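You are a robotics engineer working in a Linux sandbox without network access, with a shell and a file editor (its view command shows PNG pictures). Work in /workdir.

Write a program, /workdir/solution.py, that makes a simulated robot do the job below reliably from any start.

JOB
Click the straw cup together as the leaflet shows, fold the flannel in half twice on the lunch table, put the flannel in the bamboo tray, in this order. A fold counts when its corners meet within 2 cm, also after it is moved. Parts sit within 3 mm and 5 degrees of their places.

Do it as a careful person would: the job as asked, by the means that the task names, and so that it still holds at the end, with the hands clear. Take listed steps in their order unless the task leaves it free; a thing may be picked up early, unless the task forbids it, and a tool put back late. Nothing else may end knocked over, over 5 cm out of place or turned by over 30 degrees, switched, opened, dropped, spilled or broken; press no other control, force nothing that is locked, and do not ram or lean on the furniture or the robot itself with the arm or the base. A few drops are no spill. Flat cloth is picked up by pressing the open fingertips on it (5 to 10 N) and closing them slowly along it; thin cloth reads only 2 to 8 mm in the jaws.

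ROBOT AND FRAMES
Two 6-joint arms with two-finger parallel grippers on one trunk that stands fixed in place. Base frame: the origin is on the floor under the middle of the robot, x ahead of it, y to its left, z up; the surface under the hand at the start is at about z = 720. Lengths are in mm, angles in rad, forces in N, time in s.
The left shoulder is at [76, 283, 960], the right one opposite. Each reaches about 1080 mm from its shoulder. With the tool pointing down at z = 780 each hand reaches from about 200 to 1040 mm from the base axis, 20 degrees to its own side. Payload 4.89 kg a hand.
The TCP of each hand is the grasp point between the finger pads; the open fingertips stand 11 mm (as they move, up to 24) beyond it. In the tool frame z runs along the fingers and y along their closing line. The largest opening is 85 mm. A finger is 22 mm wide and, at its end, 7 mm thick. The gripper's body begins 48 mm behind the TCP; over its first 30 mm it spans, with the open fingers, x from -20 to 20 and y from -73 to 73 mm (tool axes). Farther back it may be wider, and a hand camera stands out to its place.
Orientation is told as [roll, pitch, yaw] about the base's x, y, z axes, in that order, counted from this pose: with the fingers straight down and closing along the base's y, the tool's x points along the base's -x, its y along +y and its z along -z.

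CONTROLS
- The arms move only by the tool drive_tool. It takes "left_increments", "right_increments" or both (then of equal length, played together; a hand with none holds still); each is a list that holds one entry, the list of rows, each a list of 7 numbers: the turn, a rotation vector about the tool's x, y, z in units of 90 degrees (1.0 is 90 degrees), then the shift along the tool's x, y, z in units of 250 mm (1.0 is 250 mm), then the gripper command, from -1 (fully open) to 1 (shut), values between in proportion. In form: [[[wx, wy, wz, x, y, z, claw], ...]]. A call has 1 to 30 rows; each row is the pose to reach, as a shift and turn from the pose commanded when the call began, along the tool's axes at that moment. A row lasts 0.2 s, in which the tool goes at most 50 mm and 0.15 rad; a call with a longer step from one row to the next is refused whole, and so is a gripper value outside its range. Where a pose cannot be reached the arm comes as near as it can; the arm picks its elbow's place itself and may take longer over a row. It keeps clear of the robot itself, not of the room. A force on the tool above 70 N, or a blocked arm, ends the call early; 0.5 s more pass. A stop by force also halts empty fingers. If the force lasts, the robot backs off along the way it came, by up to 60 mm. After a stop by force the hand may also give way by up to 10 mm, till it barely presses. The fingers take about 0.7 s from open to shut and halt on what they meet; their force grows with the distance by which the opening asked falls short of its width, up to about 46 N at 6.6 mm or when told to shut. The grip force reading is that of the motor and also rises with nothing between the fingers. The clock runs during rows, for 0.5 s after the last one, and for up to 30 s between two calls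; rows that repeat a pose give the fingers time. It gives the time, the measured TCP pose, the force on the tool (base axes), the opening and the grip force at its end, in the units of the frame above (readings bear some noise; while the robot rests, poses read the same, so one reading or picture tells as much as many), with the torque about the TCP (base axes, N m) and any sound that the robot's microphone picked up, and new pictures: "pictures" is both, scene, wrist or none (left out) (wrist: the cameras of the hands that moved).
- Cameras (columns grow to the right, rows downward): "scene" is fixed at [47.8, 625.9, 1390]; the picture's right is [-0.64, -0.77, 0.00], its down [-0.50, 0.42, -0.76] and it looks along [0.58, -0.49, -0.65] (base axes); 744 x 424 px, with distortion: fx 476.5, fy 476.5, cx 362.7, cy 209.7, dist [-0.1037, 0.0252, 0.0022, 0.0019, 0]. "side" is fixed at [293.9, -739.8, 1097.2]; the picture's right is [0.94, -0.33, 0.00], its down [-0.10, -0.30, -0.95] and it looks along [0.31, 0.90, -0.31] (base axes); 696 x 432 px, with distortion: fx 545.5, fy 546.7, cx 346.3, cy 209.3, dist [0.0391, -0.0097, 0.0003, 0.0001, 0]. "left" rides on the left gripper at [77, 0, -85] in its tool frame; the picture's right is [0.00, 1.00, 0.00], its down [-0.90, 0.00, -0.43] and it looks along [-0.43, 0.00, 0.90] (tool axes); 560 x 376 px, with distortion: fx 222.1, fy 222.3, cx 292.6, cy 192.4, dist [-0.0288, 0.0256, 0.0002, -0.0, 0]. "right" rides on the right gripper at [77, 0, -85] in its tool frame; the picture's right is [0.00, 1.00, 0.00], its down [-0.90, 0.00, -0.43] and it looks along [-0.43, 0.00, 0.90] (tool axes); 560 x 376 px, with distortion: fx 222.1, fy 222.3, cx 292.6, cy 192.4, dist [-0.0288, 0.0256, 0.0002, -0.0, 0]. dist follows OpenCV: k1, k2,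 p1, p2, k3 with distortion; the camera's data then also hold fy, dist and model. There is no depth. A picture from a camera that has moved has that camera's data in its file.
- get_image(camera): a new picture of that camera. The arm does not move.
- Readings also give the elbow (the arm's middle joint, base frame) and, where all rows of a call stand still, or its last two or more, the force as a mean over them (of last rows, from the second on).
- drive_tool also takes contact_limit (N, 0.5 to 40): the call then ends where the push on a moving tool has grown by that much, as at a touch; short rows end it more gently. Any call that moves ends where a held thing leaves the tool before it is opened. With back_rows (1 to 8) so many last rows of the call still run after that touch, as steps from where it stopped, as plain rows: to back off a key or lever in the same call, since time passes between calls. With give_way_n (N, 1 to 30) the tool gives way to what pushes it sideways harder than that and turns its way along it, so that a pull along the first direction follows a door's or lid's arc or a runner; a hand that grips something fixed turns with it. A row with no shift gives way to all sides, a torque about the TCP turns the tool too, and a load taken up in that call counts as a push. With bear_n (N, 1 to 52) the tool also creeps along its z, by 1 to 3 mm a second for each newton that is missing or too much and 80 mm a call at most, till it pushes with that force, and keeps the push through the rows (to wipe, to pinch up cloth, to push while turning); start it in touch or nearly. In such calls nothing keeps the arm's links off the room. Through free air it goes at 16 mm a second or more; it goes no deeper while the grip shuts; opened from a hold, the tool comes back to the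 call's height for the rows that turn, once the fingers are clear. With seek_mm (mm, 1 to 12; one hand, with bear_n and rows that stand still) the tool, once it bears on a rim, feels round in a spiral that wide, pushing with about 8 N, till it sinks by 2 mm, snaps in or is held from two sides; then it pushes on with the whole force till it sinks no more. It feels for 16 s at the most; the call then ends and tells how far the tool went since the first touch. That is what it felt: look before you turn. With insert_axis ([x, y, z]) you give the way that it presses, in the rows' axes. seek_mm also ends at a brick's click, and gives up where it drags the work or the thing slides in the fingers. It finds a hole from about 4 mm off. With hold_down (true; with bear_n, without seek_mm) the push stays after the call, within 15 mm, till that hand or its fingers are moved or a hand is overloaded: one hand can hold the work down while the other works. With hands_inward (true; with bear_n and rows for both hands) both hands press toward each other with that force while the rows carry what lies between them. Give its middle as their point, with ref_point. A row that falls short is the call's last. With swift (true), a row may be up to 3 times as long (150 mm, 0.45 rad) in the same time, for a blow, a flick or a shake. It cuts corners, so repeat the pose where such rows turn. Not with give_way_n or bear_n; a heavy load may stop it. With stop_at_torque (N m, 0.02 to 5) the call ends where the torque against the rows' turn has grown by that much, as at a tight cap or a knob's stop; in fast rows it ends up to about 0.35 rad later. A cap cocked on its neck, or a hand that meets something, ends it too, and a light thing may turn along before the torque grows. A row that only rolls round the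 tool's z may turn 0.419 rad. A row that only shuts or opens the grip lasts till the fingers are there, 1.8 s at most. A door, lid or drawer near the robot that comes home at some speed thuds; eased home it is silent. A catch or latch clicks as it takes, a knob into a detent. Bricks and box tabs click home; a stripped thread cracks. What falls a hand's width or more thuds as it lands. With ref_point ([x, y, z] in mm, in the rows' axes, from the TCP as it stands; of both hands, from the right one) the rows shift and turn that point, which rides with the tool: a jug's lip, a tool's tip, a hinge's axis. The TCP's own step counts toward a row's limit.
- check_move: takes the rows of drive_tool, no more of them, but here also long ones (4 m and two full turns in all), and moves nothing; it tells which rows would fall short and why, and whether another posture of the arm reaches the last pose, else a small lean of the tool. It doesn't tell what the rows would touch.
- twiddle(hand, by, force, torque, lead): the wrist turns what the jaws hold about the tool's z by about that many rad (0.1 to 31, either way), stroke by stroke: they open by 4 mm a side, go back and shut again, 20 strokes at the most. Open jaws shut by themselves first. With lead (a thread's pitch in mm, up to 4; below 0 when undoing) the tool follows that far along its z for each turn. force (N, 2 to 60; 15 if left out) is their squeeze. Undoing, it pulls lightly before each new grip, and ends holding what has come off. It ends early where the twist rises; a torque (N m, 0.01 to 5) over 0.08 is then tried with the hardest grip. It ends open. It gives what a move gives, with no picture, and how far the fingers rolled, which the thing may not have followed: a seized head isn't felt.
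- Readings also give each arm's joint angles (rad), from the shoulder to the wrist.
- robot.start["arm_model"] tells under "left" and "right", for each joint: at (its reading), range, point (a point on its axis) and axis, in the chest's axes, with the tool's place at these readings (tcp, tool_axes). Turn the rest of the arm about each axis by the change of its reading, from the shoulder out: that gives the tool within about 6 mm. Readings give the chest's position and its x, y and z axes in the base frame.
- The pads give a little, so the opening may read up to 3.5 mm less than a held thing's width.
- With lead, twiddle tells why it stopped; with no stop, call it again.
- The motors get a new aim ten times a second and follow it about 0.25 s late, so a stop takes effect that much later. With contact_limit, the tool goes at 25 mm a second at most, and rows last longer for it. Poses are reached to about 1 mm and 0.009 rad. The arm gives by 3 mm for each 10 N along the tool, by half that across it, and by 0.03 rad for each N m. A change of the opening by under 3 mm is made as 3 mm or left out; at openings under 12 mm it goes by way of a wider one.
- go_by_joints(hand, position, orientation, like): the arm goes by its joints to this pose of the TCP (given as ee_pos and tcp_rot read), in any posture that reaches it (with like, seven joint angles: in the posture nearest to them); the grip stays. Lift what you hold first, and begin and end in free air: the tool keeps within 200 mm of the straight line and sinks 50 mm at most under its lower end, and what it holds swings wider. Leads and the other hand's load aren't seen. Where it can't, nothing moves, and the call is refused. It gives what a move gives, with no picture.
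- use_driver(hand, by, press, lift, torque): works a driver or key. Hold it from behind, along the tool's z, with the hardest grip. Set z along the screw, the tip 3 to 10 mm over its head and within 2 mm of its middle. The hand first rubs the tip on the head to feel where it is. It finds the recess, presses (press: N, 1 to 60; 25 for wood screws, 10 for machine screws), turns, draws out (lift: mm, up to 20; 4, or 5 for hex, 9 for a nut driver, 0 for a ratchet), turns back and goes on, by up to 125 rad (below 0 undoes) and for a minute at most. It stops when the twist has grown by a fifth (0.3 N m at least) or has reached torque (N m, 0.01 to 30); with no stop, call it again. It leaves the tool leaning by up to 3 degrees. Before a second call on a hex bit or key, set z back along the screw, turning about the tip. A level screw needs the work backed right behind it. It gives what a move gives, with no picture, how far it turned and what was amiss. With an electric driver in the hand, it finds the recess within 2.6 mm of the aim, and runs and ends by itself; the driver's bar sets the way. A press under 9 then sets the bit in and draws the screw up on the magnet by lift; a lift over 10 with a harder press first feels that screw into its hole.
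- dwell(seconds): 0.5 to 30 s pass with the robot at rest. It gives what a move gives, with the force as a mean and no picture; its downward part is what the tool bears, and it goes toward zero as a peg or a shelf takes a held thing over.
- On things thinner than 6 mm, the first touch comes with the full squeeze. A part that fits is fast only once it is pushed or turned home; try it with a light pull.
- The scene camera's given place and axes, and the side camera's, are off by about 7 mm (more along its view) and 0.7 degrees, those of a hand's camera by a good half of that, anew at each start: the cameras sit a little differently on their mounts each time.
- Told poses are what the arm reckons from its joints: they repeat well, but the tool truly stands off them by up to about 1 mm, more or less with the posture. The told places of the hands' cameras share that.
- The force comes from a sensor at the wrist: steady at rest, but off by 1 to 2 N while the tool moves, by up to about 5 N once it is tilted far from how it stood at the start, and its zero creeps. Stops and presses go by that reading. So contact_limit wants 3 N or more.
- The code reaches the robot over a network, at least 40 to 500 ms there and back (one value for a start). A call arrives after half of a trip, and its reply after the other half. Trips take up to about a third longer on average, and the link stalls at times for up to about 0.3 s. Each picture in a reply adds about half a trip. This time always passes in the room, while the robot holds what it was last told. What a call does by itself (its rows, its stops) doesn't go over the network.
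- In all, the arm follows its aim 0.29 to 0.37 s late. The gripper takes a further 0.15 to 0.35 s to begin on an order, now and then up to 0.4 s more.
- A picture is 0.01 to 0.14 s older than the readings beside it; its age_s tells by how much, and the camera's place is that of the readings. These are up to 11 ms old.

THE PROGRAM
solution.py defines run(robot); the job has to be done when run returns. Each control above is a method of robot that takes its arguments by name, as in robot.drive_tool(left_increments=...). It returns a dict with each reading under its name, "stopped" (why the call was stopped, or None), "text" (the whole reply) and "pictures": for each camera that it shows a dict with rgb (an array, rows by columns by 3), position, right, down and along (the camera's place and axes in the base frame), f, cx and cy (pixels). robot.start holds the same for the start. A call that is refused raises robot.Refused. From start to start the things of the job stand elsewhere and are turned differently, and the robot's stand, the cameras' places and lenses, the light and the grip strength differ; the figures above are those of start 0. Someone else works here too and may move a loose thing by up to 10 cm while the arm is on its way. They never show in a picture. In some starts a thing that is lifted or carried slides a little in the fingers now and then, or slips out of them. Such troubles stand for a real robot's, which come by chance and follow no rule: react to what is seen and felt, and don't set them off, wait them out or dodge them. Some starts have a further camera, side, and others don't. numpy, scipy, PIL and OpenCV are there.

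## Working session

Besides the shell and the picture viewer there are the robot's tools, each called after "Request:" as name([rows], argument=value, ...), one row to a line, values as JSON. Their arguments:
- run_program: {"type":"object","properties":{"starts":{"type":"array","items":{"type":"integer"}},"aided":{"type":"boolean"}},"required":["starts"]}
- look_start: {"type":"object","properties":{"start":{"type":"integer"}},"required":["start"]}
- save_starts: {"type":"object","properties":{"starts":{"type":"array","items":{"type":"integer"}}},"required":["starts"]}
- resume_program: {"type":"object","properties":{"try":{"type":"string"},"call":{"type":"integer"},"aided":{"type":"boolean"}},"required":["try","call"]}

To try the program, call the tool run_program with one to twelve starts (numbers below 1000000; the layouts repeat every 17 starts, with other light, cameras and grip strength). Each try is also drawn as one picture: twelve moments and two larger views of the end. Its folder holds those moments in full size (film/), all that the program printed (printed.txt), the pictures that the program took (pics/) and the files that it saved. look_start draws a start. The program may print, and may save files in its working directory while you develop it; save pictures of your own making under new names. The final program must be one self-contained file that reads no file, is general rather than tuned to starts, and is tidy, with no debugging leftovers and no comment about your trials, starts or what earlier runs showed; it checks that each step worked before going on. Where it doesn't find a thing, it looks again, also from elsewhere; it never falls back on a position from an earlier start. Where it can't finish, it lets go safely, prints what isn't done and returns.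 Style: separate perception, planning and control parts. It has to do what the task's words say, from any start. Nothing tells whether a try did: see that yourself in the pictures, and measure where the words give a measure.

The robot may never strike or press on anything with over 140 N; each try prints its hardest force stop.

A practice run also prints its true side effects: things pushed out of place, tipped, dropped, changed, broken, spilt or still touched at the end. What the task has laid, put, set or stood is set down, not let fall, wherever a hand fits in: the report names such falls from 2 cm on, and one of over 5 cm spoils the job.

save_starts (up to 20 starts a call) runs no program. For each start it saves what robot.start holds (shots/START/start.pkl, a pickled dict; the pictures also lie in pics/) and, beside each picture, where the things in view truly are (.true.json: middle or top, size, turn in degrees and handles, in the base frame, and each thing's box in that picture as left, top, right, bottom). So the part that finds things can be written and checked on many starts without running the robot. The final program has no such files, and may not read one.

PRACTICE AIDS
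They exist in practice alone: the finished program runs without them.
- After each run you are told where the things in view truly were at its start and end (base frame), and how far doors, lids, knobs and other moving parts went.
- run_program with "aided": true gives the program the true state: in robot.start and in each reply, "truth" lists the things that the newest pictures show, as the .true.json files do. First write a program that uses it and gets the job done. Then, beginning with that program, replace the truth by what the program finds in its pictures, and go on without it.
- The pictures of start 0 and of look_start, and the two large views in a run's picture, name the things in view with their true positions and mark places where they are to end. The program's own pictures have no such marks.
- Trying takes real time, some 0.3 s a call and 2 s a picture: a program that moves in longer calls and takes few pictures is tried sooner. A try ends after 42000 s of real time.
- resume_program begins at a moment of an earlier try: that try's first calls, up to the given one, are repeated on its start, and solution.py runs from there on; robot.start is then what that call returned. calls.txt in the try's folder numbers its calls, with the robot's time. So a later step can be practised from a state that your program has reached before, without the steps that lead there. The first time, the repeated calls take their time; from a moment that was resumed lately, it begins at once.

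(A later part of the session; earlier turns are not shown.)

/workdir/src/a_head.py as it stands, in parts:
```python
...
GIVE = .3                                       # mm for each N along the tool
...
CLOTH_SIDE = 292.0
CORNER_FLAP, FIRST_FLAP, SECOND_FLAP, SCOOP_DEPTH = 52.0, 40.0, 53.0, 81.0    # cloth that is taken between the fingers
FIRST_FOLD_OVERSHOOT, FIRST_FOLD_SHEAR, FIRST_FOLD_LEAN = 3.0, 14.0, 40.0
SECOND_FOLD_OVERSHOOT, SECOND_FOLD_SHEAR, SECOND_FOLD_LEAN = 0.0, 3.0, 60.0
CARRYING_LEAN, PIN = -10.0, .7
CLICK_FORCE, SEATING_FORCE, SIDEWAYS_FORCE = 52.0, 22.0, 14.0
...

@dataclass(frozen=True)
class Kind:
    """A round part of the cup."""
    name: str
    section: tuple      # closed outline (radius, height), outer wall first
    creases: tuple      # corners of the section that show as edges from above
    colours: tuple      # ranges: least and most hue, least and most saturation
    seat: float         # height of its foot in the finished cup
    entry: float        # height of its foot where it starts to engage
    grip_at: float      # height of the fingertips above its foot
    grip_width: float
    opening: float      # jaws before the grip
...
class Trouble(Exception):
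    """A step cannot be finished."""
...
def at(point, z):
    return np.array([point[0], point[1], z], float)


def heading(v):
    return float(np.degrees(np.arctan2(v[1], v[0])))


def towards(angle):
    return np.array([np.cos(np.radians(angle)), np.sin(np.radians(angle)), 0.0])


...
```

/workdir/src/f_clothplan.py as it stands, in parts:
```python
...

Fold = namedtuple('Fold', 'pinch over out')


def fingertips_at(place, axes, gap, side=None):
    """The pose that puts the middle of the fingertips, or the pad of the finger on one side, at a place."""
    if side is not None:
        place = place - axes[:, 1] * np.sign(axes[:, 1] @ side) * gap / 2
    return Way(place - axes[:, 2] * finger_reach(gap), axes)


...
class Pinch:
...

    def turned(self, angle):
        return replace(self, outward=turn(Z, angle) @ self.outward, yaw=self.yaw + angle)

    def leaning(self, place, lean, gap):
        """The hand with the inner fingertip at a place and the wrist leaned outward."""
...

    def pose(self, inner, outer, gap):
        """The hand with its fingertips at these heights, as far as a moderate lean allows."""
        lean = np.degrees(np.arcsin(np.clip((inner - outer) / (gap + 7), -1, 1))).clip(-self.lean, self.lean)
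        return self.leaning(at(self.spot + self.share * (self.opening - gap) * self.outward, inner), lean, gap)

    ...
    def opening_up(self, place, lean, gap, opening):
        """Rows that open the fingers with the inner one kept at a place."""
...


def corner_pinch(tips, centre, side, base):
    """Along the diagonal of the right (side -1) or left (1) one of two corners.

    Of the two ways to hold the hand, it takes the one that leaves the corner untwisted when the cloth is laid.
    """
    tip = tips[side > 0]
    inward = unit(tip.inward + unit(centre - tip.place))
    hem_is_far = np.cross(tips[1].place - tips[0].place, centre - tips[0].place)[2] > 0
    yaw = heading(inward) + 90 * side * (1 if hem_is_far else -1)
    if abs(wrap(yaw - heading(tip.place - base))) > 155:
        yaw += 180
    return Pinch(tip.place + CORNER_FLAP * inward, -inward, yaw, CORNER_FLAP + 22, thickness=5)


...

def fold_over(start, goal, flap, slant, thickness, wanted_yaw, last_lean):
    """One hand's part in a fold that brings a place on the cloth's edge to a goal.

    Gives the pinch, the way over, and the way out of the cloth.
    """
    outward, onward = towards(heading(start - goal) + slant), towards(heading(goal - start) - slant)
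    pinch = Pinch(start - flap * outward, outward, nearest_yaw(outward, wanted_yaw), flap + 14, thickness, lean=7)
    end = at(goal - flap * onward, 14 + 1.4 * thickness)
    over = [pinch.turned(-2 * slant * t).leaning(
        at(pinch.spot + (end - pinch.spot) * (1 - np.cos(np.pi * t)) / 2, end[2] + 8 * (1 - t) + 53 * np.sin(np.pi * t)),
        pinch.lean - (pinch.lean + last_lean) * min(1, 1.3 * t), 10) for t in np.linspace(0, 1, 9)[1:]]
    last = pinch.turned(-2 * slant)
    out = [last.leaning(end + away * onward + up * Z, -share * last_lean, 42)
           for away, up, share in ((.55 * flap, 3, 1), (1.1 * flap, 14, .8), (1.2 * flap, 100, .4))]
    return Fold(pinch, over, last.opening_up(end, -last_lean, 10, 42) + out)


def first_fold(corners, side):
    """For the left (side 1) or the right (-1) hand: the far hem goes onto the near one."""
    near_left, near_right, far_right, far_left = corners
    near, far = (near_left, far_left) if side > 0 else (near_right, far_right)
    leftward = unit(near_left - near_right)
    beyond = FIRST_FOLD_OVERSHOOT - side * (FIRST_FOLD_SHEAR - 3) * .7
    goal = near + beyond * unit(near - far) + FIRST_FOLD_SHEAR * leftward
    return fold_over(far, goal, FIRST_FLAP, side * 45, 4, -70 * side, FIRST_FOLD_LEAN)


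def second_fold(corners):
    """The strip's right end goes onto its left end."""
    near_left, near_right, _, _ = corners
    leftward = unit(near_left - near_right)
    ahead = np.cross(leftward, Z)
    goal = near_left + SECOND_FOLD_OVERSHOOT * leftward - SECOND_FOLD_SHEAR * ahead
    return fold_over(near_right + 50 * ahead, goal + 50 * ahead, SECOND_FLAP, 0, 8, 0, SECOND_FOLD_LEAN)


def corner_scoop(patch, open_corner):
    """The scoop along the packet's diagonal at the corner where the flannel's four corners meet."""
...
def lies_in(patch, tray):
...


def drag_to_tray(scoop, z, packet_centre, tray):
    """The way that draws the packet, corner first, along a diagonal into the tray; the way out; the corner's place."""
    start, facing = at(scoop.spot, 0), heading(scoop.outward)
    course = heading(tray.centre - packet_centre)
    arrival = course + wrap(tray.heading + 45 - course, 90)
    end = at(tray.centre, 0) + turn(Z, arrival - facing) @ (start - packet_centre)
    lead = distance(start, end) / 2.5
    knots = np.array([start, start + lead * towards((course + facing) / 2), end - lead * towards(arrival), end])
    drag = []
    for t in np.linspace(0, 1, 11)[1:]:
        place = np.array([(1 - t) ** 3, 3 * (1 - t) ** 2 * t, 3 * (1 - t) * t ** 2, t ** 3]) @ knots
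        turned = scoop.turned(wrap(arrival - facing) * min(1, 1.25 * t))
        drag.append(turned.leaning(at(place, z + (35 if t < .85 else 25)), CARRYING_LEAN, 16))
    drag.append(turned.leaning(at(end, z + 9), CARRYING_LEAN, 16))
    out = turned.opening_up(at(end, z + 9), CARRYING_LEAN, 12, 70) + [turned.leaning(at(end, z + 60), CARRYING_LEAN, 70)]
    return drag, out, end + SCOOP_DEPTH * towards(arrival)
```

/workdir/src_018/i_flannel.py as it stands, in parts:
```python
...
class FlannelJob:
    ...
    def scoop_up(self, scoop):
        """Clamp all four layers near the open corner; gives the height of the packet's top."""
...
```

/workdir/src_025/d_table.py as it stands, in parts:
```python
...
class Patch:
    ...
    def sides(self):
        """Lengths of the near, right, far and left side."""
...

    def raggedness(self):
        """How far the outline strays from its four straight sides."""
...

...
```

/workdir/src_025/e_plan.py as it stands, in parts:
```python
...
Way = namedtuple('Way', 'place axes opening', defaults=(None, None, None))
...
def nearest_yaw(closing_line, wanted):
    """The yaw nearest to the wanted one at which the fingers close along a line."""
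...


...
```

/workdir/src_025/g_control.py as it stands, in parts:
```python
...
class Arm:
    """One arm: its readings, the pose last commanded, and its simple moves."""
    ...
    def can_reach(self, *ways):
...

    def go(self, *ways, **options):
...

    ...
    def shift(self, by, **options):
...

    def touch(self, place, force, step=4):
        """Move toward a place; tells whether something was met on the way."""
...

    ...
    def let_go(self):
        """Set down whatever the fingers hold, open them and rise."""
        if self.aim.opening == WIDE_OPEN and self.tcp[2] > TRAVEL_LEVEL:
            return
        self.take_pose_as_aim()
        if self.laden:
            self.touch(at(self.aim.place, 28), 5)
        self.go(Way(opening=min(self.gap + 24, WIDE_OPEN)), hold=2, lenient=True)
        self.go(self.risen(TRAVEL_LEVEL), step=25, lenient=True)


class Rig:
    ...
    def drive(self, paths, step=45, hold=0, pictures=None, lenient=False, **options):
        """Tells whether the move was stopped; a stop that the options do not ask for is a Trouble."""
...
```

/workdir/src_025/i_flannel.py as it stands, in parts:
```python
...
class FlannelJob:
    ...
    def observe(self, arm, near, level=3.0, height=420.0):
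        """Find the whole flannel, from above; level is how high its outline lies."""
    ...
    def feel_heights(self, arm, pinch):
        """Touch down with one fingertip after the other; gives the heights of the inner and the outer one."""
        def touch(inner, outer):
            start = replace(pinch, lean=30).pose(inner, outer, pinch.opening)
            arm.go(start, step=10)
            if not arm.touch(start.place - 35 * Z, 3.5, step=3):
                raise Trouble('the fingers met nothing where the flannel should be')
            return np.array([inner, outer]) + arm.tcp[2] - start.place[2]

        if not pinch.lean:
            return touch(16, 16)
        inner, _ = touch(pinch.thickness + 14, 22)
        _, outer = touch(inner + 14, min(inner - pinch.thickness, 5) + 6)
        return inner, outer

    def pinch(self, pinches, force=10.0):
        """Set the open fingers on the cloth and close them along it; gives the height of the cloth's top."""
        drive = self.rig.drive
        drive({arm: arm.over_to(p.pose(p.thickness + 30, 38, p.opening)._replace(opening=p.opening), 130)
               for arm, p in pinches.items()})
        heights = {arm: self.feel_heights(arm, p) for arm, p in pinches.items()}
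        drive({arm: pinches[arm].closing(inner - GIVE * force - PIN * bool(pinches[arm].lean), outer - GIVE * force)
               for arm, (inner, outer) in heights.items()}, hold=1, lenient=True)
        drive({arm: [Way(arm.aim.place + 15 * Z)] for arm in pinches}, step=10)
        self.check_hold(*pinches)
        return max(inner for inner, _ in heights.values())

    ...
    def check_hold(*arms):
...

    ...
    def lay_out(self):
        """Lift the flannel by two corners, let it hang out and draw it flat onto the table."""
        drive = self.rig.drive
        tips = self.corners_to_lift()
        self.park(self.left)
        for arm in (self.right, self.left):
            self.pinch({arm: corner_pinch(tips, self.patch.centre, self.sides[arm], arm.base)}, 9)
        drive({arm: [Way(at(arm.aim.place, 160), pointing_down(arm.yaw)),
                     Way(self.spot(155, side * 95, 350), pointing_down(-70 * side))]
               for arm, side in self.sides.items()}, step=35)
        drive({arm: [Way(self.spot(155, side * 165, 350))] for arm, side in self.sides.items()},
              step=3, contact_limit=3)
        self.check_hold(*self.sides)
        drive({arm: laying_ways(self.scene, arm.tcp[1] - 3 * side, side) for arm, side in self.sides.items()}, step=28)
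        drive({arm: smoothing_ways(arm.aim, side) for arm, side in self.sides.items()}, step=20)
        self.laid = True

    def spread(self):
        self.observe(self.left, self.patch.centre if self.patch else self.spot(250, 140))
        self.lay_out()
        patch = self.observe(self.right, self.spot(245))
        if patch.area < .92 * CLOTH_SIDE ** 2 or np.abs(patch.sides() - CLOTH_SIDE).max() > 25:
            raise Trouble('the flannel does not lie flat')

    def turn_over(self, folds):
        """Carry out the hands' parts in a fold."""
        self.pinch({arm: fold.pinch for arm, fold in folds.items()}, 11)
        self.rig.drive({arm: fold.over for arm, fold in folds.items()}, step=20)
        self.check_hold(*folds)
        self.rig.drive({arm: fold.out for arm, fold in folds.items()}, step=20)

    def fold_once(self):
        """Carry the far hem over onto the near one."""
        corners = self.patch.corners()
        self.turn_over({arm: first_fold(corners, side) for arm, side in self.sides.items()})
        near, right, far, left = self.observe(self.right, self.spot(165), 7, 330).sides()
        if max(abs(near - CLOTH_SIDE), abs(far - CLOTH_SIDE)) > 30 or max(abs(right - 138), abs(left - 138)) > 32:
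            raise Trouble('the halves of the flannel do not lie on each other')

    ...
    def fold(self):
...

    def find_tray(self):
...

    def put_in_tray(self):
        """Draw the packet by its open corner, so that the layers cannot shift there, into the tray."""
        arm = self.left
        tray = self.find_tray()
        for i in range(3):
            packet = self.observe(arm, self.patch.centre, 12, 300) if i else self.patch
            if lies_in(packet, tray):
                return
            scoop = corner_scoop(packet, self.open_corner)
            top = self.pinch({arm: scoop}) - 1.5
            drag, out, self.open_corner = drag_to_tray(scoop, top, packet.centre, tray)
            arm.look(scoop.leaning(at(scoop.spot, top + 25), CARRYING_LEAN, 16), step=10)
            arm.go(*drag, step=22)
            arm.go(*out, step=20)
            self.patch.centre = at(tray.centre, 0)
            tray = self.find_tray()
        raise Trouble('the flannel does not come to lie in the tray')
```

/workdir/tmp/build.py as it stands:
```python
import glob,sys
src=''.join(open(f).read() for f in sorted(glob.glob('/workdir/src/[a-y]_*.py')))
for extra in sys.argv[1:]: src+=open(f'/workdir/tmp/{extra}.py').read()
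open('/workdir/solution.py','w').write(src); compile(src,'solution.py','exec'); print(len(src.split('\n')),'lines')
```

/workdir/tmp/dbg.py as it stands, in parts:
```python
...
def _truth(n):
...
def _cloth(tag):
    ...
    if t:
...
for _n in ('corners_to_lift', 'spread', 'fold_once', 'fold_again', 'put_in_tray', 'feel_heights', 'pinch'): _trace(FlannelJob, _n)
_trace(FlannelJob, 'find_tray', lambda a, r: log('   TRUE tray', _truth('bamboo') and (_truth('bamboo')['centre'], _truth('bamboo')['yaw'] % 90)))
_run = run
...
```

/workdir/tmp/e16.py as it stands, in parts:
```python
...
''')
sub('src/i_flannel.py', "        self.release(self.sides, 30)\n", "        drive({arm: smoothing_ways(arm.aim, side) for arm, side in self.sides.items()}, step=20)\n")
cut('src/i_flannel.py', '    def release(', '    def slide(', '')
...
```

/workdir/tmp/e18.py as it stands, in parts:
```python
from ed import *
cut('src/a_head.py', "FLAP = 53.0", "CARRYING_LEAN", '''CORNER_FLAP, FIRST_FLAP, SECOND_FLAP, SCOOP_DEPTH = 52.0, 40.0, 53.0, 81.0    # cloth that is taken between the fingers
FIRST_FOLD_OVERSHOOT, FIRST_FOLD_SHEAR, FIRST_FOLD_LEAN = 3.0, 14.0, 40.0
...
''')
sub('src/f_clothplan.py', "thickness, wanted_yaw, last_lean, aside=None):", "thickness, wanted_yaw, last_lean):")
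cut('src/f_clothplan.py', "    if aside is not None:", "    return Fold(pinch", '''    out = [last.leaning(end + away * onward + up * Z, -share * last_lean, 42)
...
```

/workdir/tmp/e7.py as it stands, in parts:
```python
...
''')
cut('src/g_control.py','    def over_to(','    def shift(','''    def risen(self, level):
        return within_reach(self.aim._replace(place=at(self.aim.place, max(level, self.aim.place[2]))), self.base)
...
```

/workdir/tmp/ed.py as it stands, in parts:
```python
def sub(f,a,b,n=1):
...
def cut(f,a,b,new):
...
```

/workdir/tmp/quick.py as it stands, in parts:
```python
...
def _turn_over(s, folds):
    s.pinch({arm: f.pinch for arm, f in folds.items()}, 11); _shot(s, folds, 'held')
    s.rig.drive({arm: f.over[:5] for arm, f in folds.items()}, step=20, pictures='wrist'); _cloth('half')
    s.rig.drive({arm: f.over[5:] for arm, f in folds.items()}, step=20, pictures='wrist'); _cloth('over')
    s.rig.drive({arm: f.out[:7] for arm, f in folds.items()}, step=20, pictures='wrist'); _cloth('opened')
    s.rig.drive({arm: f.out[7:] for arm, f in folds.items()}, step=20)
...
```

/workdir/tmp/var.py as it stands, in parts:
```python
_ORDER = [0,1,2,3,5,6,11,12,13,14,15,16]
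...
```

```bash
cd /workdir; grep -h "TRUE tray" runs/02[345]_*/log.txt /dev/null | head -0; for d in runs/02[1-5]_*; do echo -n "$(basename $d): "; grep -h "TRUE tray" $d/log.txt | sed 's/   TRUE tray//; s/\.0//g' | tr '\n' ' '; echo; done | awk 'NF>1' | cut -c1-150; python3 tmp/fs2.py 025 | cut -c1-260
```

```text
021_start145:  ([546, 285, 729], 87)  ([546, 285, 729], 87)  ([550, 281, 729], 86) 
021_start51:  ([519, 421, 729], 20)  ([519, 421, 729], 20) 
021_start52:  ([665, 436, 729], 4)  ([665, 436, 729], 4) 
021_start55:  ([611, 342, 729], 30)  ([611, 342, 729], 30) 
021_start56:  ([705, 382, 729], 4)  ([705, 382, 729], 4) 
021_start57:  ([651, 406, 729], 7)  ([651, 406, 729], 7) 
021_start58:  ([649, 223, 729], 11)  ([649, 223, 729], 11) 
021_start59:  ([711, 452, 729], 79)  ([711, 452, 729], 79) 
021_start61:  ([637, 355, 729], 77)  ([637, 355, 729], 77) 
021_start63:  ([576, 444, 729], 69)  ([565, 504, 729], 76)  ([565, 505, 729], 76) 
021_start66:  ([599, 415, 729], 69)  ([599, 415, 729], 69) 
023_start68:  ([519, 421, 729], 20)  ([519, 421, 729], 20) 
023_start70:  ([563, 322, 729], 87)  ([563, 322, 729], 87) 
023_start71:  ([612, 359, 729], 25)  ([612, 359, 729], 25) 
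023_start73:  ([705, 381, 729], 4)  ([705, 381, 729], 4) 
023_start74:  ([651, 406, 729], 7)  ([651, 406, 729], 7) 
023_start79:  ([718, 350, 729], 68)  ([718, 350, 729], 68) 
023_start80:  ([576, 444, 729], 69) 
023_start81:  ([535, 386, 729], 84)  ([535, 386, 729], 84) 
023_start82:  ([584, 306, 729], 75)  ([584, 306, 729], 75) 
023_start83:  ([599, 415, 729], 69)  ([599, 415, 729], 69) 
023_start84:  ([654, 338, 729], 33)  ([654, 338, 729], 33) 
024_start100:  ([599, 415, 729], 69)  ([599, 415, 729], 69) 
024_start101:  ([654, 338, 729], 33)  ([654, 338, 729], 33) 
024_start85:  ([519, 421, 729], 20)  ([519, 421, 729], 20) 
024_start86:  ([665, 436, 729], 4)  ([665, 436, 729], 4) 
024_start88:  ([612, 354, 729], 25)  ([612, 354, 729], 25) 
024_start91:  ([651, 406, 729], 7)  ([651, 406, 729], 7) 
024_start93:  ([711, 452, 729], 79)  ([711, 452, 729], 79) 
024_start96:  ([718, 350, 729], 68)  ([718, 350, 729], 68) 
024_start97:  ([576, 444, 729], 69)  ([576, 444, 729], 69) 
024_start98:  ([535, 386, 729], 84)  ([535, 386, 729], 84)  ([578, 347, 729], 83)  ([557, 322, 729], 84)  ([553, 385, 729], 41) 
024_start99:  ([584, 306, 729], 75)  ([584, 306, 729], 75) 
025_start102:  ([519, 421, 729], 20)  ([519, 421, 729], 20)  ([519, 421, 729], 20) 
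025_start103:  ([665, 436, 729], 4)  ([665, 436, 729], 4) 
025_start105:  ([611, 354, 729], 25)  ([611, 354, 729], 25) 
025_start107:  ([705, 381, 729], 4)  ([705, 381, 729], 4) 
025_start108:  ([651, 406, 729], 7)  ([651, 406, 729], 7) 
025_start113:  ([718, 350, 729], 68)  ([735, 457, 729], 73) 
025_start114:  ([576, 444, 729], 69)  ([576, 444, 729], 69) 
025_start116:  ([584, 306, 729], 75)  ([584, 307, 729], 75) 
025_start117:  ([599, 415, 729], 69)  ([599, 415, 729], 69) 
025_start118:  ([654, 338, 729], 33)  ([654, 338, 729], 33) 
025_start102 0INSET:40,SLANT:0,FLAP1:41,SIDE2:False 
   spread: (0.38 t55) (0.42 t50) f5/0 g4.0 f3/-1 g6.0 (1.0 t12 [292,296,294,294]r7) (1.0 t12 [292,296,294,294]r7) 
   fold_o: f4/0 f5/0 g4.4 g-1,15 s6,9 t21 [301,151,296,140]r7 
   fold_a: f7/-0 g6.8 MAX 13 [[-1,7],[-1,7],[-11,-1]] z[3,8,13,27] t34 [152,136,141,141]r4 
   put_in: f13/-0 g10.8 MAX 184 [[52,174],[64,173],[73,146]] z[19,8,10,37] t59 [201,219,155,132]r64 f15/4 g10.8 MAX 203 [[54,190],[67,191],[80,151]] z[10,23,22,45] t57 [205,193,148,129]r43
025_start103 1INSET:0,SLANT:45,FLAP1:40,SIDE2:True 
   spread: (0.38 t55) (0.42 t50) f5/-0 g4.0 f4/-0 g6.0 (1.0 t12 [302,300,303,304]r7) (1.0 t12 [302,300,303,304]r7) 
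   fold_o: f5/-0 f5/-0 g3.6 g-1,-3 s-6,18 t22 [298,150,307,147]r4 
   fold_a: f7/-0 g6.8 MAX 38 [[-1,-5],[24,-28],[29,-25]] z[3,9,8,17] t42 [158,156,141,175]r27 
   put_in: f13/-0 g11.2 MAX 39 [[0,1],[24,-29],[29,-23]] z[8,14,8,11] t47 [154,138,166,157]r24
025_start104 2INSET:0,SLANT:45,FLAP1:52,SIDE2:False 
   spread: (0.35 t54) (0.43 t47) f5/0 g4.1 f4/-0 g6.8 (0.98 t22 [295,298,296,295]r34) (0.98 t22 [295,298,296,295]r34) 
   fold_o: f4/-0 f5/-0 g3.6 !!ht hand does not reach !!ft hand does not reach
025_start105 3INSET:40,SLANT:0,FLAP1:31,SIDE2:True 
   spread: (0.38 t55) (0.38 t53) f4/-0 g4.2 f5/0 g6.1 (1.0 t10 [296,295,296,299]r7) (1.0 t10 [296,295,296,299]r7) 
   fold_o: f5/0 f5/-0 g4.2 g8,24 s7,11 t21 [303,150,301,145]r8 
   fold_a: f8/0 g6.8 MAX 35 [[6,8],[31,-18],[6,-19]] z[3,6,7,27] t35 [166,149,138,174]r27 
   put_in: f14/-0 g9.9 MAX 36 [[6,17],[28,-12],[13,-11]] z[8,8,8,31] t39 [150,150,170,169]r26
025_start107 5INSET:0,SLANT:45,FLAP1:52,SIDE2:True 
   spread: (0.36 t55) (0.4 t50) f4/-1 g3.9 f4/-0 g4.4 (0.99 t12 [288,292,292,294]r9) (0.99 t12 [288,292,292,294]r9) 
   fold_o: f3/-0 f4/-0 g4.4 g-9,-3 s-8,14 t23 [281,143,294,143]r5 
   fold_a: f8/7 g8.8 MAX 32 [[-5,-6],[9,-9],[21,-24]] z[3,11,12,14] t38 [150,146,138,161]r15 
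   put_in: f14/-1 g12.0 MAX 33 [[-6,-8],[8,-12],[19,-27]] z[8,13,14,16] t41 [157,152,163,156]r17
025_start108 6INSET:40,SLANT:0,FLAP1:41,SIDE2:True 
   spread: (0.37 t55) (0.37 t55) f5/0 g3.6 f4/-0 g7.1 (1.0 t12 [296,300,301,303]r9) (1.0 t12 [296,300,301,303]r9) 
   fold_o: f4/-1 f4/-0 g4.4 g0,21 s10,12 t21 [311,154,301,146]r9 
   fold_a: f7/-0 g7.1 MAX 24 [[0,10],[14,-3],[-10,-6]] z[3,7,12,29] t34 [158,140,144,164]r15 
   put_in: f13/-1 g11.1 MAX 22 [[-5,11],[11,-4],[-7,-8]] z[8,12,17,32] t38 [137,147,150,151]r17
025_start113 11INSET:0,SLANT:45,FLAP1:40,SIDE2:True 
   spread: (0.38 t55) (0.42 t50) f4/-0 g5.2 f4/-0 g7.6 (1.0 t12 [294,298,297,298]r9) (1.0 t12 [294,298,297,298]r9) 
   fold_o: f5/0 f5/-1 g4.0 g-5,-6 s-4,13 t23 [293,147,302,144]r5 
   fold_a: f7/-0 g6.8 MAX 37 [[-4,-5],[19,-25],[27,-26]] z[3,9,9,16] t36 [149,154,141,168]r27 
   put_in: f14/-0 g12.0 MAX 47 [[13,17],[41,2],[47,-4]] z[8,8,8,8] t44 [164,141,142,145]r23 f15/4 g16.0 !! is nowhere to be seen !! is nowhere to be seen 
   put_in: !! is nowhere to be seen !! is nowhere to be seen
025_start114 12INSET:0,SLANT:45,FLAP1:52,SIDE2:False 
   spread: (0.37 t55) (0.41 t52) f4/-1 g4.1 f3/-1 g6.5 (1.0 t12 [298,296,298,301]r6) (1.0 t12 [298,296,298,301]r6) 
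   fold_o: f3/-1 f4/-1 g3.5 g-5,-4 s-3,12 t19 [295,146,303,148]r6 
   fold_a: f6/-1 g6.8 MAX 14 [[-2,-1],[-4,-1],[6,-12]] z[3,9,14,21] t30 [148,148,142,150]r10 
   put_in: f14/-0 g12.4 MAX 16 [[3,1],[1,5],[11,-6]] z[8,13,17,24] t35 [155,151,158,159]r13
025_start115 13INSET:0,SLANT:45,FLAP1:40,SIDE2:False 
   spread: (0.38 t55) (0.41 t50) f8/-1 g5.2 f4/-0 g6.8 (1.0 t13 [296,298,299,300]r9) (1.0 t13 [296,298,299,300]r9) 
   fold_o: f5/0 f4/-0 g3.6 !!ft hand does not reach 
   spread: (0.52 t21) f8/-0 g3.6 f7/-0 g4.4 (0.6 t38) !!nnel does not lie flat 
   spread: (0.6 t38) (0.66 t33) f4/-1 g3.2 f7/-0 g4.8 (0.64 t31) !!nnel does not lie flat 
   spread: (0.64 t31) (0.71 t40) !!!! CAP
025_start116 14INSET:40,SLANT:0,FLAP1:31,SIDE2:False 
   spread: (0.36 t55) (0.38 t49) f5/0 g4.0 f4/-0 g6.8 (1.0 t11 [295,295,296,300]r10) (1.0 t11 [295,295,296,300]r10) 
   fold_o: f4/-1 f5/-0 g2.8 g5,0 s0,0 t13 [298,144,298,144]r5 
   fold_a: f7/-0 g9.2 MAX 17 [[6,0],[7,15],[11,-1]] z[3,8,13,26] t37 [158,147,144,149]r19 
   put_in: f14/-1 g10.5 MAX 18 [[4,3],[3,18],[10,4]] z[8,12,10,25] t39 [167,153,149,147]r15
025_start117 15INSET:40,SLANT:0,FLAP1:41,SIDE2:False 
   spread: (0.36 t55) (0.4 t51) f5/0 g4.0 f3/-1 g6.5 (1.0 t12 [300,298,302,305]r7) (1.0 t12 [300,298,302,305]r7) 
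   fold_o: f3/-1 f4/-0 g4.8 g-1,21 s9,11 t21 [312,155,305,150]r7 
   fold_a: f6/-1 g7.2 MAX 19 [[0,10],[2,8],[-16,4]] z[3,8,14,30] t35 [157,145,146,153]r9 
   put_in: f13/-1 g12.0 MAX 24 [[16,12],[23,5],[8,7]] z[8,8,12,31] t47 [151,141,151,146]r11
025_start118 16INSET:0,SLANT:45,FLAP1:52,SIDE2:True 
   spread: (0.38 t55) (0.38 t54) f5/0 g4.1 f4/-0 g6.0 (1.0 t11 [295,298,299,301]r8) (1.0 t11 [295,298,299,301]r8) 
   fold_o: f4/-0 f4/-0 g3.6 g-2,0 s-3,12 t18 [300,146,302,145]r7 
   fold_a: f7/-0 g6.9 MAX 32 [[0,-1],[16,-15],[22,-23]] z[3,9,4,23] t33 [148,150,142,168]r22 
   put_in: f14/-1 g12.0 MAX 30 [[-2,-1],[14,-17],[17,-24]] z[8,13,11,21] t36 [143,144,158,152]r23grep: runs/022_start0/log.txt: No such file or directory
```

```bash
cd /workdir; ls runs/025_start113 runs/025_start113/film; grep -n "put_in_tray" -A42 runs/025_start113/log.txt | head -60 | cut -c1-230; echo; grep -n "put_in_tray" -A32 runs/021_start63/log.txt | head -40 | cut -c1-230
```

```text
runs/025_start113:
calls.txt
film
film.png
log.txt
pics
printed.txt
solution.py

runs/025_start113/film:
00_0s.png
01_23s.png
02_45s.png
03_67s.png
04_84s.png
05_100s.png
06_120s.png
07_144s.png
08_174s.png
09_206s.png
10_247s.png
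11_291s.png
155:>> put_in_tray
156->> find_tray
157-   213.4 r n12 [647.0, -365.0, 250.0] > [648.1, -365.5, 249.5] y0 l0 F[-0.1, 0.6, -0.3] g85.2/0.1  
158-   215.8 l n7 [746.4, 305.0, 305.1] > [744.9, 305.5, 304.9] y-0 l8 F[-0.3, -0.3, 0.0] g84.8/0.0 wrist  
159-<< find_rectangle (.) Rect([714.0, 343.3, 18.0] 67.5)
160-<< find_tray  Rect([714.0, 343.3, 18.0] 67.5)
161-   TRUE tray ([718.0, 350.0, 729.0], 68.0)
162->> pinch .
163-   219.6 l n12 [549.6, 47.4, 54.0] > [549.4, 47.1, 53.5] y55 l6 F[0.5, -0.2, 0.1] g84.8/0.0  
164->> feel_heights left .
165-   221.0 l n2 [549.6, 47.4, 38.0] > [549.2, 47.5, 37.3] y55 l6 F[0.8, 0.2, 0.1] g84.8/0.0  
166-   223.5 l n12 [549.6, 47.4, 3.0] > [549.4, 47.2, 20.3] y54 l6 F[0.3, 0.2, 2.5] g85.2/0.9 3.5 stopped in row 8 (left hand): the force on the tool changed by as much as w 
167-   224.9 l n2 [549.3, 47.6, 26.5] > [549.3, 48.0, 25.8] y55 l16 F[1.5, 0.1, 0.1] g84.8/0.1  
168-   226.3 l n12 [549.3, 47.6, -8.5] > [549.0, 47.8, 24.0] y54 l16 F[2.2, -0.1, 1.1] g84.8/0.1 3.5 stopped in row 3 (left hand): the force on the tool changed by as much as w 
169-<< feel_heights  (14.25, -0.28)
170-   231.6 l n15 [575.2, 29.2, 32.6] > [575.5, 28.9, 33.8] y55 l16 F[1.9, -0.9, 4.2] g12.0/33.5  
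171-   232.9 l n2 [575.2, 29.2, 47.6] > [575.2, 29.0, 47.5] y55 l15 F[1.5, 0.0, 0.1] g12.0/32.2  
172-<< pinch  14.25
173-   235.1 l n6 [582.0, 24.4, 62.7] > [582.3, 24.5, 62.5] y55 l10 F[-0.5, 0.2, -0.8] g11.2/30.1 wrist  
174-   240.5 l n21 [702.3, 358.6, 46.7] > [703.3, 358.5, 53.9] y23 l10 F[-2.6, -2.6, 16.6] g10.8/28.8  
175-   243.6 l n10 [691.6, 384.4, 94.6] > [691.5, 385.2, 93.6] y23 l10 F[-0.9, -0.3, -0.7] g69.2/0.1  
176->> find_tray
177-   246.6 l n10 [746.4, 305.0, 305.1] > [745.8, 306.2, 304.5] y-0 l8 F[-0.6, 0.6, -0.3] g84.8/0.1 wrist  
178-<< find_rectangle (.) Rect([727.8, 450.6, 18.0] 72.5)
179-<< find_tray  Rect([727.8, 450.6, 18.0] 72.5)
180-   TRUE tray ([735.0, 457.0, 729.0], 73.0)
181->> observe left [714.0, 343.3, 0.0] 12 300
182-   249.4 l n7 [778.4, 343.3, 205.1] > [778.2, 344.6, 204.1] y0 l8 F[-0.1, 0.1, 0.0] g84.8/0.0 wrist  
183-<< find_flannel . Patch(whole True area 0.248 c [696.0, 338.0] hd 43.3 sides [164.0, 141.0, 142.0, 145.0] rag 23 corners [[586.0, 359.0], [695.0, 236.0], [801.0, 329.0], [709.0, 438.0]])
184-<< observe  Patch(whole True area 0.248 c [696.0, 338.0] hd 43.3 sides [164.0, 141.0, 142.0, 145.0] rag 23 corners [[586.0, 359.0], [695.0, 236.0], [801.0, 329.0], [709.0, 438.0]])
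185-   CLOTH seen [[719.0, 386.0, 8.0], [685.0, 418.0, 8.0], [693.0, 418.0, 8.0], [723.0, 407.0, 8.0]] open 0.26 top 44.0 c [701.0, 339.0] max 47
186->> pinch .
187-   251.8 l n6 [693.0, 377.8, 54.0] > [692.7, 377.7, 52.9] y-2 l7 F[0.3, 0.3, 0.6] g85.2/0.0  
188->> feel_heights left .
189-   253.2 l n2 [693.0, 377.8, 38.0] > [693.1, 377.7, 36.8] y-2 l6 F[0.9, 0.4, 0.6] g85.2/0.1  
190-   255.6 l n12 [693.0, 377.8, 3.0] > [693.3, 377.8, 21.5] y-2 l7 F[0.7, 0.4, 2.8] g85.2/1.3 3.5 stopped in row 8 (left hand): the force on the tool changed by as much as w 
191-   257.0 l n2 [693.0, 378.1, 27.7] > [692.7, 378.1, 28.6] y-2 l16 F[0.8, 1.4, 3.5] g85.2/1.2  
192-   258.3 l n12 [693.0, 378.1, -7.3] > [692.7, 378.1, 28.5] y-2 l16 F[1.0, 1.0, 2.8] g85.2/0.8 3.5 stopped in row 3 (left hand): the force on the tool changed by as much as w 
193-<< feel_heights  (15.45, 4.22)
194-   263.1 l n16 [692.1, 346.4, 33.8] > [692.5, 346.7, 34.6] y-2 l15 F[1.9, 3.1, 3.7] g16.4/35.0  
195-   264.5 l n2 [692.1, 346.4, 48.8] > [691.8, 346.8, 48.4] y-2 l15 F[1.3, 1.3, -0.2] g16.0/32.7  
196-<< pinch  15.45
197-   266.6 l n6 [691.8, 338.1, 63.9] > [692.1, 338.1, 64.0] y-2 l9 F[0.0, -0.3, -2.7] g15.2/30.3 wrist  
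--
208:!! put_in_tray: the tray is nowhere to be seen
209->> let_go
210->> let_go
211:>> put_in_tray
212->> find_tray
213-   284.9 l n7 [746.4, 305.0, 305.1] > [746.1, 305.0, 304.9] y-0 l8 F[-0.4, 0.2, 0.1] g84.8/0.0 wrist  
214-<< find_rectangle (.) None
215-   287.5 l n6 [686.4, 305.0, 345.1] > [686.1, 304.8, 345.3] y0 l8 F[-0.8, -0.1, -0.1] g84.8/0.1 wrist  
216-<< find_rectangle (.) None
217-   290.6 l n8 [806.4, 385.0, 345.1] > [805.6, 384.7, 344.8] y-0 l8 F[-0.1, 0.2, 0.1] g84.8/0.0 wrist  
218-<< find_rectangle (.) None
219-!! find_tray: the tray is nowhere to be seen
220:!! put_in_tray: the tray is nowhere to be seen
221->> let_go
222->> let_go
223-REAL 2799

211:>> put_in_tray
212->> find_tray
213-   292.6 l n11 [697.4, 453.6, 305.1] > [697.0, 452.4, 308.0] y0 l8 F[0.1, 0.8, 0.2] g85.1/0.0 wrist  
214-<< find_rectangle (.) Rect([569.7, 444.7, 18.0] 67.5)
215-<< find_tray  Rect([569.7, 444.7, 18.0] 67.5)
216-   TRUE tray ([576.0, 444.0, 729.0], 69.0)
217->> observe left [572.1, 177.3, 0.0] 12 300
218-   296.4 l n11 [636.5, 177.3, 205.1] > [635.4, 176.7, 205.2] y0 l8 F[-0.7, 1.0, 0.4] g85.1/0.0 wrist  
219-<< find_flannel . Patch(whole True area 0.243 c [572.0, 178.0] hd -0.7 sides [151.0, 145.0, 142.0, 138.0] rag 6 corners [[504.0, 255.0], [500.0, 105.0], [645.0, 105.0], [642.0, 247.0]])
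220-<< observe  Patch(whole True area 0.243 c [572.0, 178.0] hd -0.7 sides [151.0, 145.0, 142.0, 138.0] rag 6 corners [[504.0, 255.0], [500.0, 105.0], [645.0, 105.0], [642.0, 247.0]])
221-   CLOTH seen [[508.0, 253.0, 7.0], [516.0, 256.0, 16.0], [524.0, 240.0, 23.0], [522.0, 247.0, 3.0]] open 0.27 top 55.0 c [582.0, 177.0] max 21
222->> pinch .
223-   299.4 l n9 [526.0, 233.2, 54.5] > [525.4, 233.0, 54.2] y44 l6 F[0.1, 1.2, 0.6] g85.1/0.1  
224->> feel_heights left .
225-   300.8 l n2 [526.0, 233.2, 38.5] > [525.5, 233.3, 38.8] y44 l6 F[0.6, 1.4, 0.7] g85.1/0.2  
226-   303.5 l n12 [526.0, 233.2, 3.5] > [525.5, 233.2, 19.5] y44 l7 F[-0.3, 1.5, 3.3] g85.1/0.2 3.5 stopped in row 9 (left hand): the force on the tool changed by as much as w 
227-   304.8 l n2 [525.6, 233.6, 25.7] > [525.3, 232.9, 25.6] y44 l17 F[0.6, 1.0, 0.4] g85.1/0.0  
228-   306.3 l n12 [525.6, 233.6, -9.3] > [525.2, 233.1, 23.3] y44 l16 F[0.8, 1.1, 1.4] g85.1/0.0 3.5 stopped in row 3 (left hand): the force on the tool changed by as much as w 
229-<< feel_heights  (13.04, -1.38)
230-   311.2 l n15 [544.0, 214.8, 27.5] > [543.9, 215.9, 29.1] y44 l30 F[-1.4, 2.1, 5.1] g8.8/39.3  
231-   312.6 l n2 [544.0, 214.8, 42.5] > [544.2, 215.3, 42.7] y44 l30 F[0.8, 1.4, 0.8] g8.8/40.0  
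232-<< pinch  13.04
233-   315.2 l n8 [553.4, 205.1, 61.5] > [553.3, 205.5, 61.4] y44 l9 F[-0.5, 1.6, 0.2] g8.4/39.4 wrist  
234-   CLOTH lifted [[550.0, 209.0, 50.0], [558.0, 208.0, 86.0], [557.0, 203.0, 71.0], [555.0, 214.0, 45.0]] open 0.23 top 86.0 c [580.0, 180.0] max 11
235-   320.6 l n21 [562.4, 477.3, 45.5] > [562.2, 477.7, 46.0] y23 l10 F[-0.5, 1.8, 3.8] g8.4/38.8  
236-   323.6 l n10 [551.7, 503.2, 93.4] > [550.7, 503.3, 92.9] y23 l10 F[-0.3, 0.9, 0.4] g70.0/0.1  
237->> find_tray
238-   326.5 l n10 [697.4, 453.6, 305.1] > [696.7, 455.0, 305.3] y0 l8 F[-0.3, 1.2, 0.2] g85.1/0.0 wrist  
239-<< find_rectangle (.) Rect([567.6, 499.7, 18.0] 75.0)
240-<< find_tray  Rect([567.6, 499.7, 18.0] 75.0)
241-   TRUE tray ([565.0, 504.0, 729.0], 76.0)
242->> observe left [569.7, 444.7, 0.0] 12 300
243-   329.5 l n7 [634.1, 444.7, 205.1] > [633.6, 445.7, 204.6] y-0 l8 F[-0.4, 1.4, 0.6] g85.1/0.0 wrist  
```

```bash
cd /workdir; cat > tmp/e19.py <<'E'
from ed import *
cut('src/f_clothplan.py', "Fold = namedtuple", "def fingertips_at", "")
cut('src/f_clothplan.py', "@dataclass\nclass Pinch", "    def turned", '''@dataclass
class Pinch:
    """Open fingers for the cloth: the inner one pins it at a spot, the outer one turns its edge up."""
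    spot: np.ndarray
    outward: np.ndarray
    yaw: float
    opening: float
    thickness: float    # by how much the inner finger is likely to stand higher
    lean: float = 30.0  # the most that the wrist leans

''')
sub('src/f_clothplan.py', "at(self.spot + self.share * (self.opening - gap) * self.outward, inner)", "at(self.spot, inner)")
cut('src/f_clothplan.py', "def fold_over(", "def first_fold", '''class Fold:
    """One hand's part in a fold that brings a place on the cloth's edge to a goal.

    The fingers take a flap there, at a slant to the fold's direction. At the goal the wrist leans onward
    and the inner finger slides out from under the flap, so that it drops flat.
    """

    def __init__(self, start, goal, flap, slant, thickness, wanted_yaw, lean):
        outward, self.onward = towards(heading(start - goal) + slant), towards(heading(goal - start) - slant)
        self.pinch = Pinch(start - flap * outward, outward, nearest_yaw(outward, wanted_yaw), flap + 14, thickness, 7)
        self.end = at(goal - flap * self.onward, 14 + 1.4 * thickness)
        self.flap, self.spin, self.lean = flap, -2 * slant, lean

    def over(self):
        ways = []
        for t in np.linspace(0, 1, 9)[1:]:
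            place = self.pinch.spot + (self.end - self.pinch.spot) * (1 - np.cos(np.pi * t)) / 2
            z = self.end[2] + 8 * (1 - t) + 53 * np.sin(np.pi * t)
            lean = self.pinch.lean - (self.pinch.lean + self.lean) * min(1, 1.3 * t)
            ways.append(self.pinch.turned(self.spin * t).leaning(at(place, z), lean, 10))
        return ways

    def out(self):
        hand = self.pinch.turned(self.spin)
        return hand.opening_up(self.end, -self.lean, 10, 42) + [
            hand.leaning(self.end + away * self.flap * self.onward + up * Z, -share * self.lean, 42)
            for away, up, share in ((.55, 3, 1), (1.2, 14, .83), (1.3, 100, .5))]


''')
sub('src/f_clothplan.py', "return fold_over(far", "return Fold(far")
sub('src/f_clothplan.py', "return fold_over(near_right", "return Fold(near_right")
sub('src/a_head.py', "3.0, 14.0, 40.0", "3.0, 14.0, 35.0")
sub('src/a_head.py', "= 0.0, 3.0, 60.0", "= 2.0, 3.0, 60.0")

sub('src/i_flannel.py', '''        if not pinch.lean:
            return touch(16, 16)
''', '')
sub('src/i_flannel.py', "inner - GIVE * force - PIN * bool(pinches[arm].lean)", "inner - GIVE * force - PIN")
sub('src/i_flannel.py', "    def pinch(self, pinches, force=10.0):", '''    def find_footing(self, arm, pinch, steps):
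        """Feel the heights; while the outer finger meets more than the bare table, step outward."""
        inner, outer = self.feel_heights(arm, pinch)
        for _ in range(steps):
            if outer > 2.5:
                arm.shift(15 * Z)
                pinch.spot = pinch.spot + 7 * pinch.outward
                inner, outer = self.feel_heights(arm, pinch)
        if steps and outer > 2.5:
            raise Trouble('the outer finger does not get down to the table')
        return inner, outer

    def pinch(self, pinches, force=10.0, steps=2):''')
sub('src/i_flannel.py', "heights = {arm: self.feel_heights(arm, p) for", "heights = {arm: self.find_footing(arm, p, steps) for")
sub('src/i_flannel.py', "self.sides[arm], arm.base)}, 9)", "self.sides[arm], arm.base)}, 9, steps=0)")
sub('src/i_flannel.py', "np.abs(patch.sides() - CLOTH_SIDE).max() > 25:", "np.abs(patch.sides() - CLOTH_SIDE).max() > 25 or patch.raggedness() > 22:")
cut('src/i_flannel.py', "        self.rig.drive({arm: fold.over", "    def fold_once", '''        for arm, fold in folds.items():
            while fold.lean > 10 and not arm.can_reach(*fold.over()[3::2], *fold.out()[-3:]):
                fold.lean -= 10
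        self.rig.drive({arm: fold.over() for arm, fold in folds.items()}, step=20)
        self.check_hold(*folds)
        self.rig.drive({arm: fold.out() for arm, fold in folds.items()}, step=20)

''')
cut('src/i_flannel.py', "    def put_in_tray", None, '''    def scoop_up(self):
        """Get all four layers of the packet's open corner between the fingers; gives the scoop and its level."""
        arm = self.left
        for remaining in (2, 1, 0):
            scoop = corner_scoop(self.patch, self.open_corner)
            level = self.pinch({arm: scoop}) - 1.5
            if arm.gap > FOUR_LAYERS or not remaining:
                return scoop, level
            arm.go(*scoop.letting_go(at(scoop.spot, level + 4)), step=20)
            self.observe(self.right, self.patch.centre, 12, 300)

    def put_in_tray(self):
        """Draw the packet by its open corner, so that the layers cannot shift there, into the tray."""
        arm = self.left
        tray = self.find_tray()
        for _ in range(2):
            scoop, level = self.scoop_up()
            drag, out, self.open_corner = drag_to_tray(scoop, level, self.patch.centre, tray)
            arm.go(scoop.leaning(at(scoop.spot, level + 25), CARRYING_LEAN, 16), step=10)
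            arm.go(*drag, step=22)
            arm.go(*out, step=20)
            goal, tray = tray.centre, self.find_tray()
            if lies_in(self.observe(arm, goal, 12, 300), tray):
                return
        raise Trouble('the flannel does not come to lie in the tray')


''')
sub('src/a_head.py', "CARRYING_LEAN, PIN", "FOUR_LAYERS = 10.2\nDRAG_LIFT = 35.0\nCARRYING_LEAN, PIN")
sub('src/f_clothplan.py', '''

def corner_pinch(''', '''
    def letting_go(self, place):
        """The ways that leave the cloth at a place."""
        return (self.opening_up(place, CARRYING_LEAN, 12, 70)
                + [self.leaning(place + 50 * Z, CARRYING_LEAN, 70)])


def corner_pinch(''')
cut('src/f_clothplan.py', "    out = turned.opening_up", None, '''    return drag, turned.letting_go(at(end, z + 9)), end + SCOOP_DEPTH * towards(arrival)


''')
sub('src/f_clothplan.py', "(35 if t < .85 else 25)", "(DRAG_LIFT if t < .65 else (DRAG_LIFT + 35) / 2 if t < .85 else 25)")
sub('src/g_control.py', '''        if self.laden:
            self.touch(at(self.aim.place, 28), 5)
''', '''        if self.laden:
            self.go(Way(at(self.aim.place, 28)), step=4, contact_limit=5, lenient=True)
''')
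E
cd tmp && python3 e19.py; cd ..; python3 - <<'E'
s=open('/workdir/tmp/quick.py').read()
s=s.replace("    s.rig.drive({arm: f.over[:5]","    for arm, fold in folds.items():\n        while fold.lean > 10 and not arm.can_reach(*fold.over()[3::2], *fold.out()[-3:]): fold.lean -= 10; log('!! lean: LESS')\n    s.rig.drive({arm: f.over[:5]").replace("f.over[","f.over()[").replace("f.out[","f.out()[")
s+='''
_go = Arm.go
def _go2(s, *ways, **o):
    if o.get('step') == 22:
        for k in range(0, 11, 3):
            r = _go(s, *ways[k:k + 3], pictures='both' if k < 9 else 'wrist', **o); _cloth('drag'); log('   TRAY', _truth('bamboo')['centre'])
        return r
    return _go(s, *ways, **o)
Arm.go = _go2
'''
open('/workdir/tmp/quick.py','w').write(s)
open('/workdir/tmp/var.py','w').write('''_ORDER = [0,1,2,3,5,7,11,12,13,14,15,16]
_CAP = 380
def _variant(k):
    i = _ORDER.index(k) if k in _ORDER else 0
    V = dict(DRAG_LIFT=(35, 60)[i % 2], FIRST_FOLD_LEAN=(35, 35, 25)[i % 3])
    globals().update(V); log('VAR', k, V)
''')
E
python3 tmp/build.py dbg && python3 tmp/mock.py 3 2>&1 | tail -5; sed -n '/def pinch/,/def check_hold/p' src/i_flannel.py
```

```text
2044 lines
3 time 501 calls 206 pics 54 {'holder': [545.0, -478.0, 7.0], 'mouthpiece': [545.0, -478.0, 120.0], 'cover': [545.0, -478.0, 90.0]}
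    def pinch(self, pinches, force=10.0, steps=2):
        """Set the open fingers on the cloth and close them along it; gives the height of the cloth's top."""
        drive = self.rig.drive
        drive({arm: arm.over_to(p.pose(p.thickness + 30, 38, p.opening)._replace(opening=p.opening), 130)
               for arm, p in pinches.items()})
        heights = {arm: self.find_footing(arm, p, steps) for arm, p in pinches.items()}
        drive({arm: pinches[arm].closing(inner - GIVE * force - PIN, outer - GIVE * force)
               for arm, (inner, outer) in heights.items()}, hold=1, lenient=True)
        drive({arm: [Way(arm.aim.place + 15 * Z)] for arm in pinches}, step=10)
        self.check_hold(*pinches)
        return max(inner for inner, _ in heights.values())

    @staticmethod
    def check_hold(*arms):
```

```bash
cd /workdir; python3 tmp/build.py dbg nocup var quick
```

```text
2108 lines
```

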